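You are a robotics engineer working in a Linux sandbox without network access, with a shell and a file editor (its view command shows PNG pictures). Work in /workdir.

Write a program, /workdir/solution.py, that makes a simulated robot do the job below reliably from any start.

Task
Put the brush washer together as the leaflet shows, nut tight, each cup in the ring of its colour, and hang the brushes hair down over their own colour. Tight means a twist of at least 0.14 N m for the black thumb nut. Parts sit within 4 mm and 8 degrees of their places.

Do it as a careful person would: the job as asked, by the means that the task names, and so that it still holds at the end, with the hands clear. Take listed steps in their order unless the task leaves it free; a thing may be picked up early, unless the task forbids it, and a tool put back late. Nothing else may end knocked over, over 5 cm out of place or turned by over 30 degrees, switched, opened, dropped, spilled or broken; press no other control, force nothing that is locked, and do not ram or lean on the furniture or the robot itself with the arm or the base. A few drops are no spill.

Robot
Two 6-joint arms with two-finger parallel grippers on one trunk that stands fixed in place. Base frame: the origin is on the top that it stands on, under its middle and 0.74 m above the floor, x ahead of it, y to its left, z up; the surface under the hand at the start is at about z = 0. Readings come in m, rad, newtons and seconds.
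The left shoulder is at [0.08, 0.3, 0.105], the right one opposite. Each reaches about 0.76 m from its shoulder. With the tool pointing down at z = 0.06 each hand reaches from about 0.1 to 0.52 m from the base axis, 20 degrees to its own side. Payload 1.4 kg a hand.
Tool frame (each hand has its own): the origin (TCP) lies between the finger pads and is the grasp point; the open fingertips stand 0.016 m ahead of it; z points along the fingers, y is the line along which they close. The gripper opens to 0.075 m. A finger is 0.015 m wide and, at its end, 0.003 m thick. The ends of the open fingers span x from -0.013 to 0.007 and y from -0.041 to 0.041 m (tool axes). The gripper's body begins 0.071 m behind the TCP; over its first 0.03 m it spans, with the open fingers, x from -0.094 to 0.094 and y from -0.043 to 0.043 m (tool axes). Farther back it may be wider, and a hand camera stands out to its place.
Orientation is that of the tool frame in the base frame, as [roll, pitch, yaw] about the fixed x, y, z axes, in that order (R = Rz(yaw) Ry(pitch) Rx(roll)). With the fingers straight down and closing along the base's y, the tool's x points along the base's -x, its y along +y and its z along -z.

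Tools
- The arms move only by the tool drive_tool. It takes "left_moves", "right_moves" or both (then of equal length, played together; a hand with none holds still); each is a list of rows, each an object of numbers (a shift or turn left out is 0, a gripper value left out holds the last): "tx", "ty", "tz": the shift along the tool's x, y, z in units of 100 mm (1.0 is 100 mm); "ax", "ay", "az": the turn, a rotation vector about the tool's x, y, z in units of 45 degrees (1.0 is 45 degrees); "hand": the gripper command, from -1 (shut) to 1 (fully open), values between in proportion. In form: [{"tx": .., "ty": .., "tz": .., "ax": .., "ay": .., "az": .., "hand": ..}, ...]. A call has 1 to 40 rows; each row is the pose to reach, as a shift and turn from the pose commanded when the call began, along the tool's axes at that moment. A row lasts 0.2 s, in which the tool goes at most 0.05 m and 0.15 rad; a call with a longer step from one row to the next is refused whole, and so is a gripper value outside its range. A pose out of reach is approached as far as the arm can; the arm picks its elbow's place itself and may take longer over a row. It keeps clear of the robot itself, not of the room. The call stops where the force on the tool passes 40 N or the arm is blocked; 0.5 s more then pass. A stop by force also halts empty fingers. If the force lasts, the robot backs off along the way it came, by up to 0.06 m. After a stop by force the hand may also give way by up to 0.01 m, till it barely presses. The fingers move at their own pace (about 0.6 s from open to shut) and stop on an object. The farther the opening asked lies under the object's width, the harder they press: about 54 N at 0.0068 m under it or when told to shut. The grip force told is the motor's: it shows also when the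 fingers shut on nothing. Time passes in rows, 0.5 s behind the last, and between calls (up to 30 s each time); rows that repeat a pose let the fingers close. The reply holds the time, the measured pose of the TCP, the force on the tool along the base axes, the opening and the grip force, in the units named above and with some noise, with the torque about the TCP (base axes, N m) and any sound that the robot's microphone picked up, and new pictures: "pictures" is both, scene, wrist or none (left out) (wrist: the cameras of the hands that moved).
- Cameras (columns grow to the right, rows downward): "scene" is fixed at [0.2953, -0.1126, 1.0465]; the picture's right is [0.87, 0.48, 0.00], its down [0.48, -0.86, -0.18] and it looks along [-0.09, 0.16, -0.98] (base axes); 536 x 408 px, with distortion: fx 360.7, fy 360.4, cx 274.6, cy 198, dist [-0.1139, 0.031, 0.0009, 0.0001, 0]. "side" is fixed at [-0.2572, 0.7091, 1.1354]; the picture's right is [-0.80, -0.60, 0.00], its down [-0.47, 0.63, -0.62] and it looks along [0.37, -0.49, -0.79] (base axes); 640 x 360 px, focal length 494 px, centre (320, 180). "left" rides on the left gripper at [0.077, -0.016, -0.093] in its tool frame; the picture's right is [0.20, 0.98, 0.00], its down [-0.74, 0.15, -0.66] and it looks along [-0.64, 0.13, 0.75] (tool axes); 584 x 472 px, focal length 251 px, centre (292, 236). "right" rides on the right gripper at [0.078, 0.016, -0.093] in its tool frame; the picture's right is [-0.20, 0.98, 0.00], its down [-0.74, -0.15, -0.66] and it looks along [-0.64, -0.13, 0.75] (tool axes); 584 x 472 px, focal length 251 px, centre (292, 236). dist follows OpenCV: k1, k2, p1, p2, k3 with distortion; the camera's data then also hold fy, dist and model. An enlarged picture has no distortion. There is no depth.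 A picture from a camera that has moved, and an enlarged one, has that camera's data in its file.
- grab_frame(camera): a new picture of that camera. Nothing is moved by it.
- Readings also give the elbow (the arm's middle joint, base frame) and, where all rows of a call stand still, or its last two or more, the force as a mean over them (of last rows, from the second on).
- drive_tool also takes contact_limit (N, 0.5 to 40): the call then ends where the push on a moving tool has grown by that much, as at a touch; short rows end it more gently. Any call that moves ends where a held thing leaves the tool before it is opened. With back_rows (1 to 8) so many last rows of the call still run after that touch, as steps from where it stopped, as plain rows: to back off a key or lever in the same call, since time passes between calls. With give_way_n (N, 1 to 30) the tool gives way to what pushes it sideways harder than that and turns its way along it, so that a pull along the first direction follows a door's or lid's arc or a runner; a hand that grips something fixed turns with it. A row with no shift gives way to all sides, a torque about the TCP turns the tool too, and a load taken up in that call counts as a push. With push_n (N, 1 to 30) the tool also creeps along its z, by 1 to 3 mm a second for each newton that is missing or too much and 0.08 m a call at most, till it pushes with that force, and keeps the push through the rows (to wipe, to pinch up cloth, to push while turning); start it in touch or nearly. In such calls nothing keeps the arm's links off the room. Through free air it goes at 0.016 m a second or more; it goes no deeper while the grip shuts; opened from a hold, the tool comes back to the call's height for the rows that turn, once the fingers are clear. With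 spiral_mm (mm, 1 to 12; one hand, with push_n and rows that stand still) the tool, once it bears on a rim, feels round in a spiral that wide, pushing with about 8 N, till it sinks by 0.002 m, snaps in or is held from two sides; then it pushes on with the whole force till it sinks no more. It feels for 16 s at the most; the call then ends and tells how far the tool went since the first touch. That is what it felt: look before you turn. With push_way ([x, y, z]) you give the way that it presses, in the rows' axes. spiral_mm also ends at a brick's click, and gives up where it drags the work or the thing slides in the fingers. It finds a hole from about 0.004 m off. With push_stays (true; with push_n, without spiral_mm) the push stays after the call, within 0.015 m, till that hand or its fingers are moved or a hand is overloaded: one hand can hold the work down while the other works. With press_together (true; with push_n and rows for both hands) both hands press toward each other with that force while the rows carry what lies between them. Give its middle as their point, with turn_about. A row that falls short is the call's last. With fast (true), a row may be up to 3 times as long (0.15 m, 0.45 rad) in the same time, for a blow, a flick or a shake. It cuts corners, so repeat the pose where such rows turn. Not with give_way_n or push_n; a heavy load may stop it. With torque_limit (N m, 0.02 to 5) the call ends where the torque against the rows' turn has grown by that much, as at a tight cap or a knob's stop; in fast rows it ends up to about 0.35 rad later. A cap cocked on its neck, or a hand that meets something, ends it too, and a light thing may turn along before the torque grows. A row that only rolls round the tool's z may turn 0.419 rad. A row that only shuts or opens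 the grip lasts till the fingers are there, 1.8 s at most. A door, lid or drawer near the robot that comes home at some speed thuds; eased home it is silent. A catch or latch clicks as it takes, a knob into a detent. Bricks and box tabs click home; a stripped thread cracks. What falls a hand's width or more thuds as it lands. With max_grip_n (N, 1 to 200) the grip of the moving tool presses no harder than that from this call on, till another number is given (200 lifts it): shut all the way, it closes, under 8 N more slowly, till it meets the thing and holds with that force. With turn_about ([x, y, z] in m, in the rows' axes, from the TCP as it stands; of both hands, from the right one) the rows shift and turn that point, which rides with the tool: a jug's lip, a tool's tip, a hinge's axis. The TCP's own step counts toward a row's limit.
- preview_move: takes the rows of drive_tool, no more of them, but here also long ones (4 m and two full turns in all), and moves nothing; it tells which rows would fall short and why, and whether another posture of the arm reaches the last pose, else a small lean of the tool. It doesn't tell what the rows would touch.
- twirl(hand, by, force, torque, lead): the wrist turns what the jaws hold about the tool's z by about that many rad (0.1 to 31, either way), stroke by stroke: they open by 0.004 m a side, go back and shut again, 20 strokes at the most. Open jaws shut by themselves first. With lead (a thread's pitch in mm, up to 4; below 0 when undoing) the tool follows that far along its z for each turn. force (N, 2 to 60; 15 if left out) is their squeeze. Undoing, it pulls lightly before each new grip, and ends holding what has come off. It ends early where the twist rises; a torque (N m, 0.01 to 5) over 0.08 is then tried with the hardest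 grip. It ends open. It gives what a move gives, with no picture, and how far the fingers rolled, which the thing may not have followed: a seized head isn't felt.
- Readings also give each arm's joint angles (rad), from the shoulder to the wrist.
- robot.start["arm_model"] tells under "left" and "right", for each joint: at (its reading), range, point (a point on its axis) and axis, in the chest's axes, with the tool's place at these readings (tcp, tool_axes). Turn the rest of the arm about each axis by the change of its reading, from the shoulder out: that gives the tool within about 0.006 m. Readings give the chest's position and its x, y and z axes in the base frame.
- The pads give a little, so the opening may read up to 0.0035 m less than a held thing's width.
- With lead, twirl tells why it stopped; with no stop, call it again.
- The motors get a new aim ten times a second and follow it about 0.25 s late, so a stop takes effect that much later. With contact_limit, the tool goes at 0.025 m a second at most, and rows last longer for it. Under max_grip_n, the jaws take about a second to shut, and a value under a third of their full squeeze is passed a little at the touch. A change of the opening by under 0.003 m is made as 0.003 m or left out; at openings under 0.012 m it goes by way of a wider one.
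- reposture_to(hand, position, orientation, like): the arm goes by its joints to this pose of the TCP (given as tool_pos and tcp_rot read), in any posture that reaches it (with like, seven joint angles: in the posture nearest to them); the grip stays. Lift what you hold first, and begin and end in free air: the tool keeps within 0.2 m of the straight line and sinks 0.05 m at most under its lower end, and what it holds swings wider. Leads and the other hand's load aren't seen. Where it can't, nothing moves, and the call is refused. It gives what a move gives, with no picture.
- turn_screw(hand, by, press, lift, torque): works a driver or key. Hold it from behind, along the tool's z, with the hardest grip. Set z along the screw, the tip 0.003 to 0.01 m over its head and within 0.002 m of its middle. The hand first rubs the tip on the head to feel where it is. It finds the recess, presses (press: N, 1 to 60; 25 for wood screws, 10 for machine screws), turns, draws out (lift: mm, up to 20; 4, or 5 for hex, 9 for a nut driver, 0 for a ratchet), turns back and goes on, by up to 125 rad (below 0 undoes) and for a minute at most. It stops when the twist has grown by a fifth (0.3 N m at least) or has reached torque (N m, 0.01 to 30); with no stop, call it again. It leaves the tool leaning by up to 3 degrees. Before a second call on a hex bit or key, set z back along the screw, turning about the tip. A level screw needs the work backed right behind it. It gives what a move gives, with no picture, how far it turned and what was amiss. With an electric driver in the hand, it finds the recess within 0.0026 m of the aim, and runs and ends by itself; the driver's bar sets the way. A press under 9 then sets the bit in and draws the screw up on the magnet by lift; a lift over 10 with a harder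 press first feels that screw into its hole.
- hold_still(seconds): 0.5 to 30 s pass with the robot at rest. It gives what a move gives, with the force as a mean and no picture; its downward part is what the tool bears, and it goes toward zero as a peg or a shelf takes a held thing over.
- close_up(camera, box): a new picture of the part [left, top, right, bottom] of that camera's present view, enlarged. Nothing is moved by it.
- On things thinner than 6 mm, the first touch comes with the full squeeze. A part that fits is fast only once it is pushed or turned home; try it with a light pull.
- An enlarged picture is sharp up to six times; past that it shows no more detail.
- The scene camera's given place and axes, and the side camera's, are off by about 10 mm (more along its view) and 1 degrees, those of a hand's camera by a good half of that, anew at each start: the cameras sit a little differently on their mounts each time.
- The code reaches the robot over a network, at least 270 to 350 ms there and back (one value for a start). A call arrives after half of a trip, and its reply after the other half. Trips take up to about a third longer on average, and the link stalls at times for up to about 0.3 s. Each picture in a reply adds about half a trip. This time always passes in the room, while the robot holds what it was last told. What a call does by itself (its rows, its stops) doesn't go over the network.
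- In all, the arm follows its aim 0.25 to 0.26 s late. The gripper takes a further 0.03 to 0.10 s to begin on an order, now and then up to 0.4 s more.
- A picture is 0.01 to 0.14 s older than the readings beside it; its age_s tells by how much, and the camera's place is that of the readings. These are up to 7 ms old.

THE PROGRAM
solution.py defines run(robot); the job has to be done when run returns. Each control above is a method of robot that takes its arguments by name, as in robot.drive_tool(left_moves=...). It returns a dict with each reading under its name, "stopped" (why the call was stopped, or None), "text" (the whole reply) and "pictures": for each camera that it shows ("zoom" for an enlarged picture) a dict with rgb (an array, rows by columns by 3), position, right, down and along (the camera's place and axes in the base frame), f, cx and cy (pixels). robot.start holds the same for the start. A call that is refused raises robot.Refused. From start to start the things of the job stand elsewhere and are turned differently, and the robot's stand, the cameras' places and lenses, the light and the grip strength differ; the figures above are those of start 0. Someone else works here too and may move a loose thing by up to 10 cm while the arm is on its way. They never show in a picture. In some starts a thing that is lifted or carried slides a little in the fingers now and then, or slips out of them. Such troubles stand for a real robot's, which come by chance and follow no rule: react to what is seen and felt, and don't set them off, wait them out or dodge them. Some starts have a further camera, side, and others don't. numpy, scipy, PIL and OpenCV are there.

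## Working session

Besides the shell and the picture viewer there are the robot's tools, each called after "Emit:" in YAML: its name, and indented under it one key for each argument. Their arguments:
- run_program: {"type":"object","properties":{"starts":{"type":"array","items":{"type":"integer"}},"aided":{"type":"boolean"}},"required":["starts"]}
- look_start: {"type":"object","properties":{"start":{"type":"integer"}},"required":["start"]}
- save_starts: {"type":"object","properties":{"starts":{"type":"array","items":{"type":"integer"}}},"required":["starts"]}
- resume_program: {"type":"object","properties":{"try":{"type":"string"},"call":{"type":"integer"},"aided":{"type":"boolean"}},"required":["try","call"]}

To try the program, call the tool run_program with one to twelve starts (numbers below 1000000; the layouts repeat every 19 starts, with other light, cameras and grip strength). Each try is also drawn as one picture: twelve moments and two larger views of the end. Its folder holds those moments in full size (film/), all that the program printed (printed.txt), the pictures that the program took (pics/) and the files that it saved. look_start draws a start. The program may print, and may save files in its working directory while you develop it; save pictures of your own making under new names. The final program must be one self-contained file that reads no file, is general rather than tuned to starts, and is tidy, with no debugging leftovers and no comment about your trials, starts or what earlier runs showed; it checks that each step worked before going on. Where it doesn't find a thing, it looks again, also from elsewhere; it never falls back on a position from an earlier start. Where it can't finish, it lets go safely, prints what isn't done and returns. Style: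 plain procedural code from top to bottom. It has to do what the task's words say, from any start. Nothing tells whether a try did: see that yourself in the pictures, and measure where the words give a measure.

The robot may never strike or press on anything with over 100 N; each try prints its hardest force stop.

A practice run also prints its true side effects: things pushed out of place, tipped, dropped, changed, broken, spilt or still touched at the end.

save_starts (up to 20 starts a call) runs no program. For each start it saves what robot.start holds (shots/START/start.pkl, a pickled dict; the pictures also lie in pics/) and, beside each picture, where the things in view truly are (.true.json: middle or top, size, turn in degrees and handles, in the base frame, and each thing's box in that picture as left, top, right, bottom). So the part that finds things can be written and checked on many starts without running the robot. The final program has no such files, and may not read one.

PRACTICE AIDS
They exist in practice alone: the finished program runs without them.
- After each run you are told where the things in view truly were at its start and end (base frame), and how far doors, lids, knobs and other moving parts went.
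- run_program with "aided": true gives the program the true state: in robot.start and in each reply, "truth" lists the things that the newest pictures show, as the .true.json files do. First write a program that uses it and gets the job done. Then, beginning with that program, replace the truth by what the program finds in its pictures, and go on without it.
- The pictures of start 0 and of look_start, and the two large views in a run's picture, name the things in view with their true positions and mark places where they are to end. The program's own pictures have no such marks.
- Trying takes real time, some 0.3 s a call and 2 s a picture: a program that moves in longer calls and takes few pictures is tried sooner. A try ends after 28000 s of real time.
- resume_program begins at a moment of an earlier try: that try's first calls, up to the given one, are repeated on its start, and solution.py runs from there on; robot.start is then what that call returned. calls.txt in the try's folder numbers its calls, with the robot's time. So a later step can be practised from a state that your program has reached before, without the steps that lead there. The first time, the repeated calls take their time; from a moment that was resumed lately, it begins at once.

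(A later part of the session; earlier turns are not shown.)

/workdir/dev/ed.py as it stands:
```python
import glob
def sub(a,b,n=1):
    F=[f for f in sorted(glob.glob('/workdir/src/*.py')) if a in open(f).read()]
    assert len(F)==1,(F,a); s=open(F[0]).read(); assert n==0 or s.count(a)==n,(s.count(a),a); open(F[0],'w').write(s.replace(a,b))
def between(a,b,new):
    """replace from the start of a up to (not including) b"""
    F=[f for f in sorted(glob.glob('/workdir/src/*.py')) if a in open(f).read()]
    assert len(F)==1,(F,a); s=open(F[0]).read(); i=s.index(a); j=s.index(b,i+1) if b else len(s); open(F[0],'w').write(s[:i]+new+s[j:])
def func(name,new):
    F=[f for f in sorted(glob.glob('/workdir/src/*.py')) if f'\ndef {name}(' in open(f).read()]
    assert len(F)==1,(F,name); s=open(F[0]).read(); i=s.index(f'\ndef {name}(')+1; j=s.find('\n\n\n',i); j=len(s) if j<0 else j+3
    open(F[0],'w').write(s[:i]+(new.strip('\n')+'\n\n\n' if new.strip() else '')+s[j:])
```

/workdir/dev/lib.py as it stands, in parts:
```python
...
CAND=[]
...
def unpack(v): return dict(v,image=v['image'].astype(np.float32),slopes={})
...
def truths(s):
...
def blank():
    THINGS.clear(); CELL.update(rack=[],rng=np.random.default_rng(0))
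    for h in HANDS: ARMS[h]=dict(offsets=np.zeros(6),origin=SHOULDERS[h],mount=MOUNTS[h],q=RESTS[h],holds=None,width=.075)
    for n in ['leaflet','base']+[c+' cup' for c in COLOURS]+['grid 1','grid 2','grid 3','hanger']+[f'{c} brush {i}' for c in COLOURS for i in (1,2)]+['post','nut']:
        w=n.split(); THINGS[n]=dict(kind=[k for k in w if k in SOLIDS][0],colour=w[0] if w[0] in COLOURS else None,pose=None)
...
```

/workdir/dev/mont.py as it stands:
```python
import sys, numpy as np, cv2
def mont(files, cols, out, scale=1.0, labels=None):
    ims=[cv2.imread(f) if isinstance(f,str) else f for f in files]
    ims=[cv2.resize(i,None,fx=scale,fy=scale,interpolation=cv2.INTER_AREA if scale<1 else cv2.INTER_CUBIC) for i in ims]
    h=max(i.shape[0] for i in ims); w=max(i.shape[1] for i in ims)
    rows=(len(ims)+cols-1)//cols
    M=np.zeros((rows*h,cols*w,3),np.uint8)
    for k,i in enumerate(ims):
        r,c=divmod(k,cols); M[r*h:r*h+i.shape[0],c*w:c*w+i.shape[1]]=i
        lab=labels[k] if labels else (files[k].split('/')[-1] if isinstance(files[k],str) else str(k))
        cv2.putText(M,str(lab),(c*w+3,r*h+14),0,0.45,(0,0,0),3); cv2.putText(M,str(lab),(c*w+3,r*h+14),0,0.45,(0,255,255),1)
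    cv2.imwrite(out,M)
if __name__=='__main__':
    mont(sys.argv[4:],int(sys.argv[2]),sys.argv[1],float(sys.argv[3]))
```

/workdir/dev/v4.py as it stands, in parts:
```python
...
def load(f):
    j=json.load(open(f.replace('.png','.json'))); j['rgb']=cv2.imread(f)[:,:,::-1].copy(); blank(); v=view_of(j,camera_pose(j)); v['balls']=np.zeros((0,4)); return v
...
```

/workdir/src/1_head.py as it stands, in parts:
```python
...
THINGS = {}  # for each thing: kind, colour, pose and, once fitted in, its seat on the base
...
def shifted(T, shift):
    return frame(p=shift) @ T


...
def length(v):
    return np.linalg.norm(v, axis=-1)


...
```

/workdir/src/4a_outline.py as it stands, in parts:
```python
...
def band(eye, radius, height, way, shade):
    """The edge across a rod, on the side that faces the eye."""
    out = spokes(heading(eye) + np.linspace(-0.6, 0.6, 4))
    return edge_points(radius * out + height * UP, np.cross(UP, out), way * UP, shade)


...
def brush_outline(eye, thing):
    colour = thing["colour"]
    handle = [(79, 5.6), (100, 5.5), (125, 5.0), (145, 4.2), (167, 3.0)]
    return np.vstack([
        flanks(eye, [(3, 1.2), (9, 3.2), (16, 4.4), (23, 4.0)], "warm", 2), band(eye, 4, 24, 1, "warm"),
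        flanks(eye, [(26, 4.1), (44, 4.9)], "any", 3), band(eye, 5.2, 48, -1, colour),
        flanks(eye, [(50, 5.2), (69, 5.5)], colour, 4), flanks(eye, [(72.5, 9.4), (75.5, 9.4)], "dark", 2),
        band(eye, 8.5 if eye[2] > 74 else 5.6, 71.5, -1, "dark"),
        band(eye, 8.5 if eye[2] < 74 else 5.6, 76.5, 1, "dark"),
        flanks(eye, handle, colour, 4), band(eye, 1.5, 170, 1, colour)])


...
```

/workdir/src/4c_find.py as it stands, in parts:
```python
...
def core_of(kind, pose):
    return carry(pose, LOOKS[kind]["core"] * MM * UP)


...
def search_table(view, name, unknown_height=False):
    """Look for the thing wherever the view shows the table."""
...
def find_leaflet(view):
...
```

View /workdir/view/a.png

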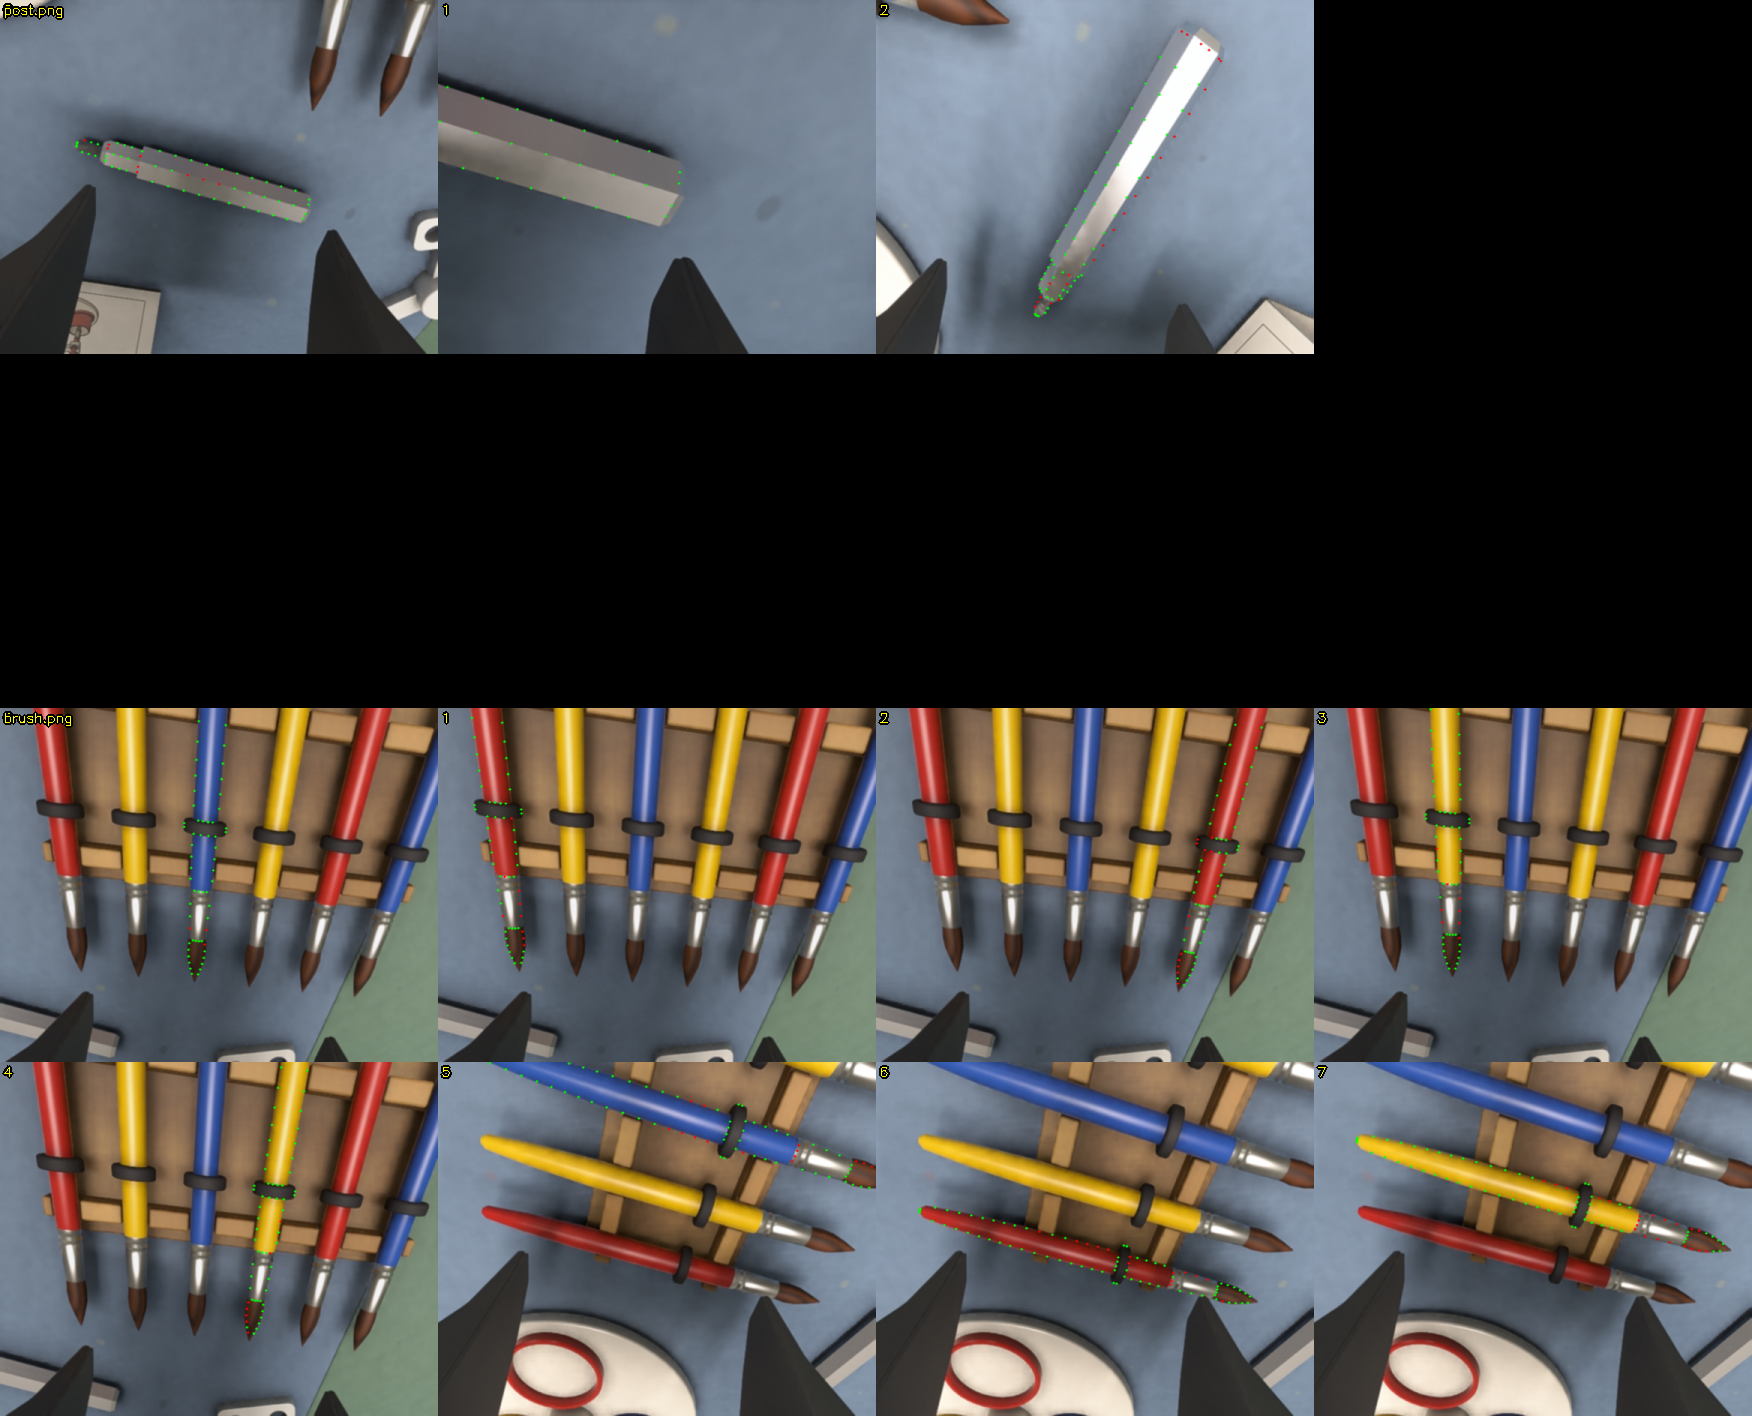

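```bash
cd /workdir/dev; python3 - <<'E'
from ed import *
sub('handle = [(79, 5.6), (100, 5.5), (125, 5.0), (145, 4.2), (167, 3.0)]','handle = [(79, 5.25), (102, 5.25), (125, 5.2), (148, 4.35), (167, 2.9)]')
sub('[(3, 1.2), (9, 3.2), (16, 4.4), (23, 4.0)], "warm", 2), band(eye, 4, 24','[(3, 1.3), (9, 3.4), (16, 4.8), (23, 4.5)], "warm", 2), band(eye, 4.5, 24')
sub('[(26, 4.1), (44, 4.9)], "any", 3), band(eye, 5.2, 48,','[(26, 4.6), (44, 5.2)], "any", 3), band(eye, 5.25, 48.5,')
sub('[(50, 5.2), (69, 5.5)]','[(50, 5.25), (69, 5.25)]')
sub('else 5.6','else 5.3',2)
E
for k in cup grid nut base; do echo $k; timeout 200 python3 v4.py $k | tail -n 4 | cut -c1-700;  done; (timeout 500 python3 v1.py 0 1 2 3 4 > /tmp/o1 & timeout 500 python3 v1.py 5 6 7 8 9 >/tmp/o2; wait); cat /tmp/o1 /tmp/o2 | tr '|' '\n' | grep -E "MISS|post| [0-9]{2,3} 0" | tr '\n' '|'
```

```text
cup
3_start0/pics/041_zoom.png blue cup 0.98
5_start0/pics/089_zoom.png blue cup 0.65
5_start0/pics/089_zoom.png red cup 0.56
r z0.0 r27: -0.14(30) r z45.0 r25: -0.00(93) r z45.0 r27: +0.07(51)
grid
5_start0/pics/083_zoom.png grid 2 0.89
5_start0/pics/086_zoom.png grid 2 0.97
5_start0/pics/089_zoom.png grid 3 0.71
r z0.0 r22: +0.01(63) r z7.0 r22: +0.05(75) r z25.0 r3: -0.12(8) r z30.0 r3: -0.28(8) r z35.0 r3: -0.07(6) r z40.0 r6: -0.05(18) r z43.0 r6: -0.12(7) r z46.0 r6: -0.12(8) r z49.0 r6: -0.10(6) r z52.0 r6: -0.13(8) r z54.0 r6: -0.06(24)
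nut
3_start0/pics/037_zoom.png nut 0.96
5_start0/pics/078_zoom.png nut 0.82
r z0.0 r14: -0.31(30) r z16.0 r3: +0.34(16) r z16.0 r14: +0.02(35)
base
3_start0/pics/004_zoom.png base 0.98
3_start0/pics/005_zoom.png base 0.94
3_start0/pics/009_zoom.png base 0.98
r z12.0 r21: -0.04(6) r z12.0 r25: -0.09(8) r z12.0 r29: -0.11(10) r z12.0 r31: +0.16(6) r z12.0 r38: +0.14(7) r z12.0 r45: -0.02(11) r z12.0 r52: +0.14(7) r z12.0 r59: +0.06(6) r z12.0 r65: +0.00(6) r z12.0 r70: -0.08(9) r z12.0 r74: -0.07(7) r z12.0 r78: +0.05(7) r z12.0 r79: +0.00(7) r z12.0 r92: -0.16(57) r z18.0 r25: +0.07(6) r z18.0 r26: +0.25(6) r z18.0 r34: +0.05(8) r z18.0 r45: +0.04(6) r z18.0 r84: +0.42(6) r z36.0 r8: +0.03(36) r z36.0 r9: +0.02(36)
 post 176 0.00/0.60 2.0s | post 1 0.87/0.00 1.7s | post 326 0.00/0.45 1.7s | post 1 0.89/0.00 1.6s | post 1 0.89/0.00 2.0s | yb2 61 0.94/0.00 0.2s | post 2 0.87/0.00 1.6s | post 1 0.87/0.00 1.8s | bb1 MISS 0.47/0.00 0.2s | bb2 MISS 0.47/0.00 0.1s | rb2 MISS 0.00/0.48 0.5s | yb2 MISS 0.00/0.63 0.8s | post 2 0.87/0.00 1.3s | post 2 0.87/0.00 2.0s | post 1 0.90/0.00 1.8s |
```

```bash
cd /workdir/dev; cat > v3.py <<'E'
from lib import *
for s in (0,2):
    blank(); v=unpack(pickle.load(open(f'../runs/010_start{s}/views.pkl','rb'))['scene']); TR=truths(s)
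    p=search_table(v,'base',True); eye=v['pose'][:3,3]; v['pose']=shifted(v['pose'],(p[:3,3]-eye)*-p[2,3]/(p[2,3]-eye[2])); THINGS['leaflet']['pose']=find_leaflet(v)
    for n,t in THINGS.items():
        if n not in('leaflet','post','nut'): t['pose']=search_table(v,n)
    c=core_of('post',TR['post']['pose'])+THINGS['base']['pose'][:3,3]-TR['base']['pose'][:3,3]
    old=scan
    def scan(view,thing,trials,grain,keep):
        print('n',sum(len(x) for _,x in trials),'near',sum((length(x[:,:2]-c[:2])<.02).sum() for _,x in trials))
        r=old(view,thing,trials,grain,12); print([core_of('post',q)[:2] for q in r],c); return r
    CAND.clear(); search_table(v,'post'); print([round(x[2],2) for x in CAND]); scan=old
E
python3 v3.py | sed 's/array//g'
```

```text
[np.float64(0.53), np.float64(0.49), np.float64(0.6), np.float64(0.38)]
[np.float64(0.44), np.float64(0.45), np.float64(0.36), np.float64(0.4)]
```

```bash
cd /workdir/dev; sed -i 's/^from lib import \*/from lib import *; import lib/; s/    old=scan/    old=lib.scan/; s/def scan(/def scan2(/; s/    CAND.clear(); search_table/    lib.scan=scan2; CAND.clear(); search_table/; s/; scan=old/; lib.scan=old/; s/round(x\[2\],2)/round(float(x[2]),2)/' v3.py; python3 v3.py | sed 's/array//g'
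```

```text
n 6234 near 1283
[([0.29, 0.28]), ([0.25, 0.37]), ([0.29, 0.31]), ([0.29, 0.28]), ([0.26, 0.34]), ([0.3 , 0.28]), ([0.28, 0.38]), ([0.29, 0.31]), ([0.28, 0.34]), ([0.29, 0.25]), ([0.29, 0.31]), ([0.27, 0.25])] [0.43 0.21 0.01]
[0.53, 0.49, 0.6, 0.38, 0.46, 0.46, 0.46, 0.38, 0.4, 0.5, 0.49, 0.42]
n 4763 near 341
[([0.18, 0.37]), ([0.21, 0.34]), ([0.18, 0.28]), ([0.22, 0.34]), ([0.18, 0.33]), ([0.2, 0.4]), ([0.21, 0.4 ]), ([0.21, 0.37]), ([0.48, 0.16]), ([0.24, 0.34]), ([0.18, 0.28]), ([0.21, 0.34])] [0.48 0.16 0.01]
[0.44, 0.45, 0.36, 0.4, 0.48, 0.49, 0.49, 0.51, 0.75, 0.44, 0.5, 0.41]
```

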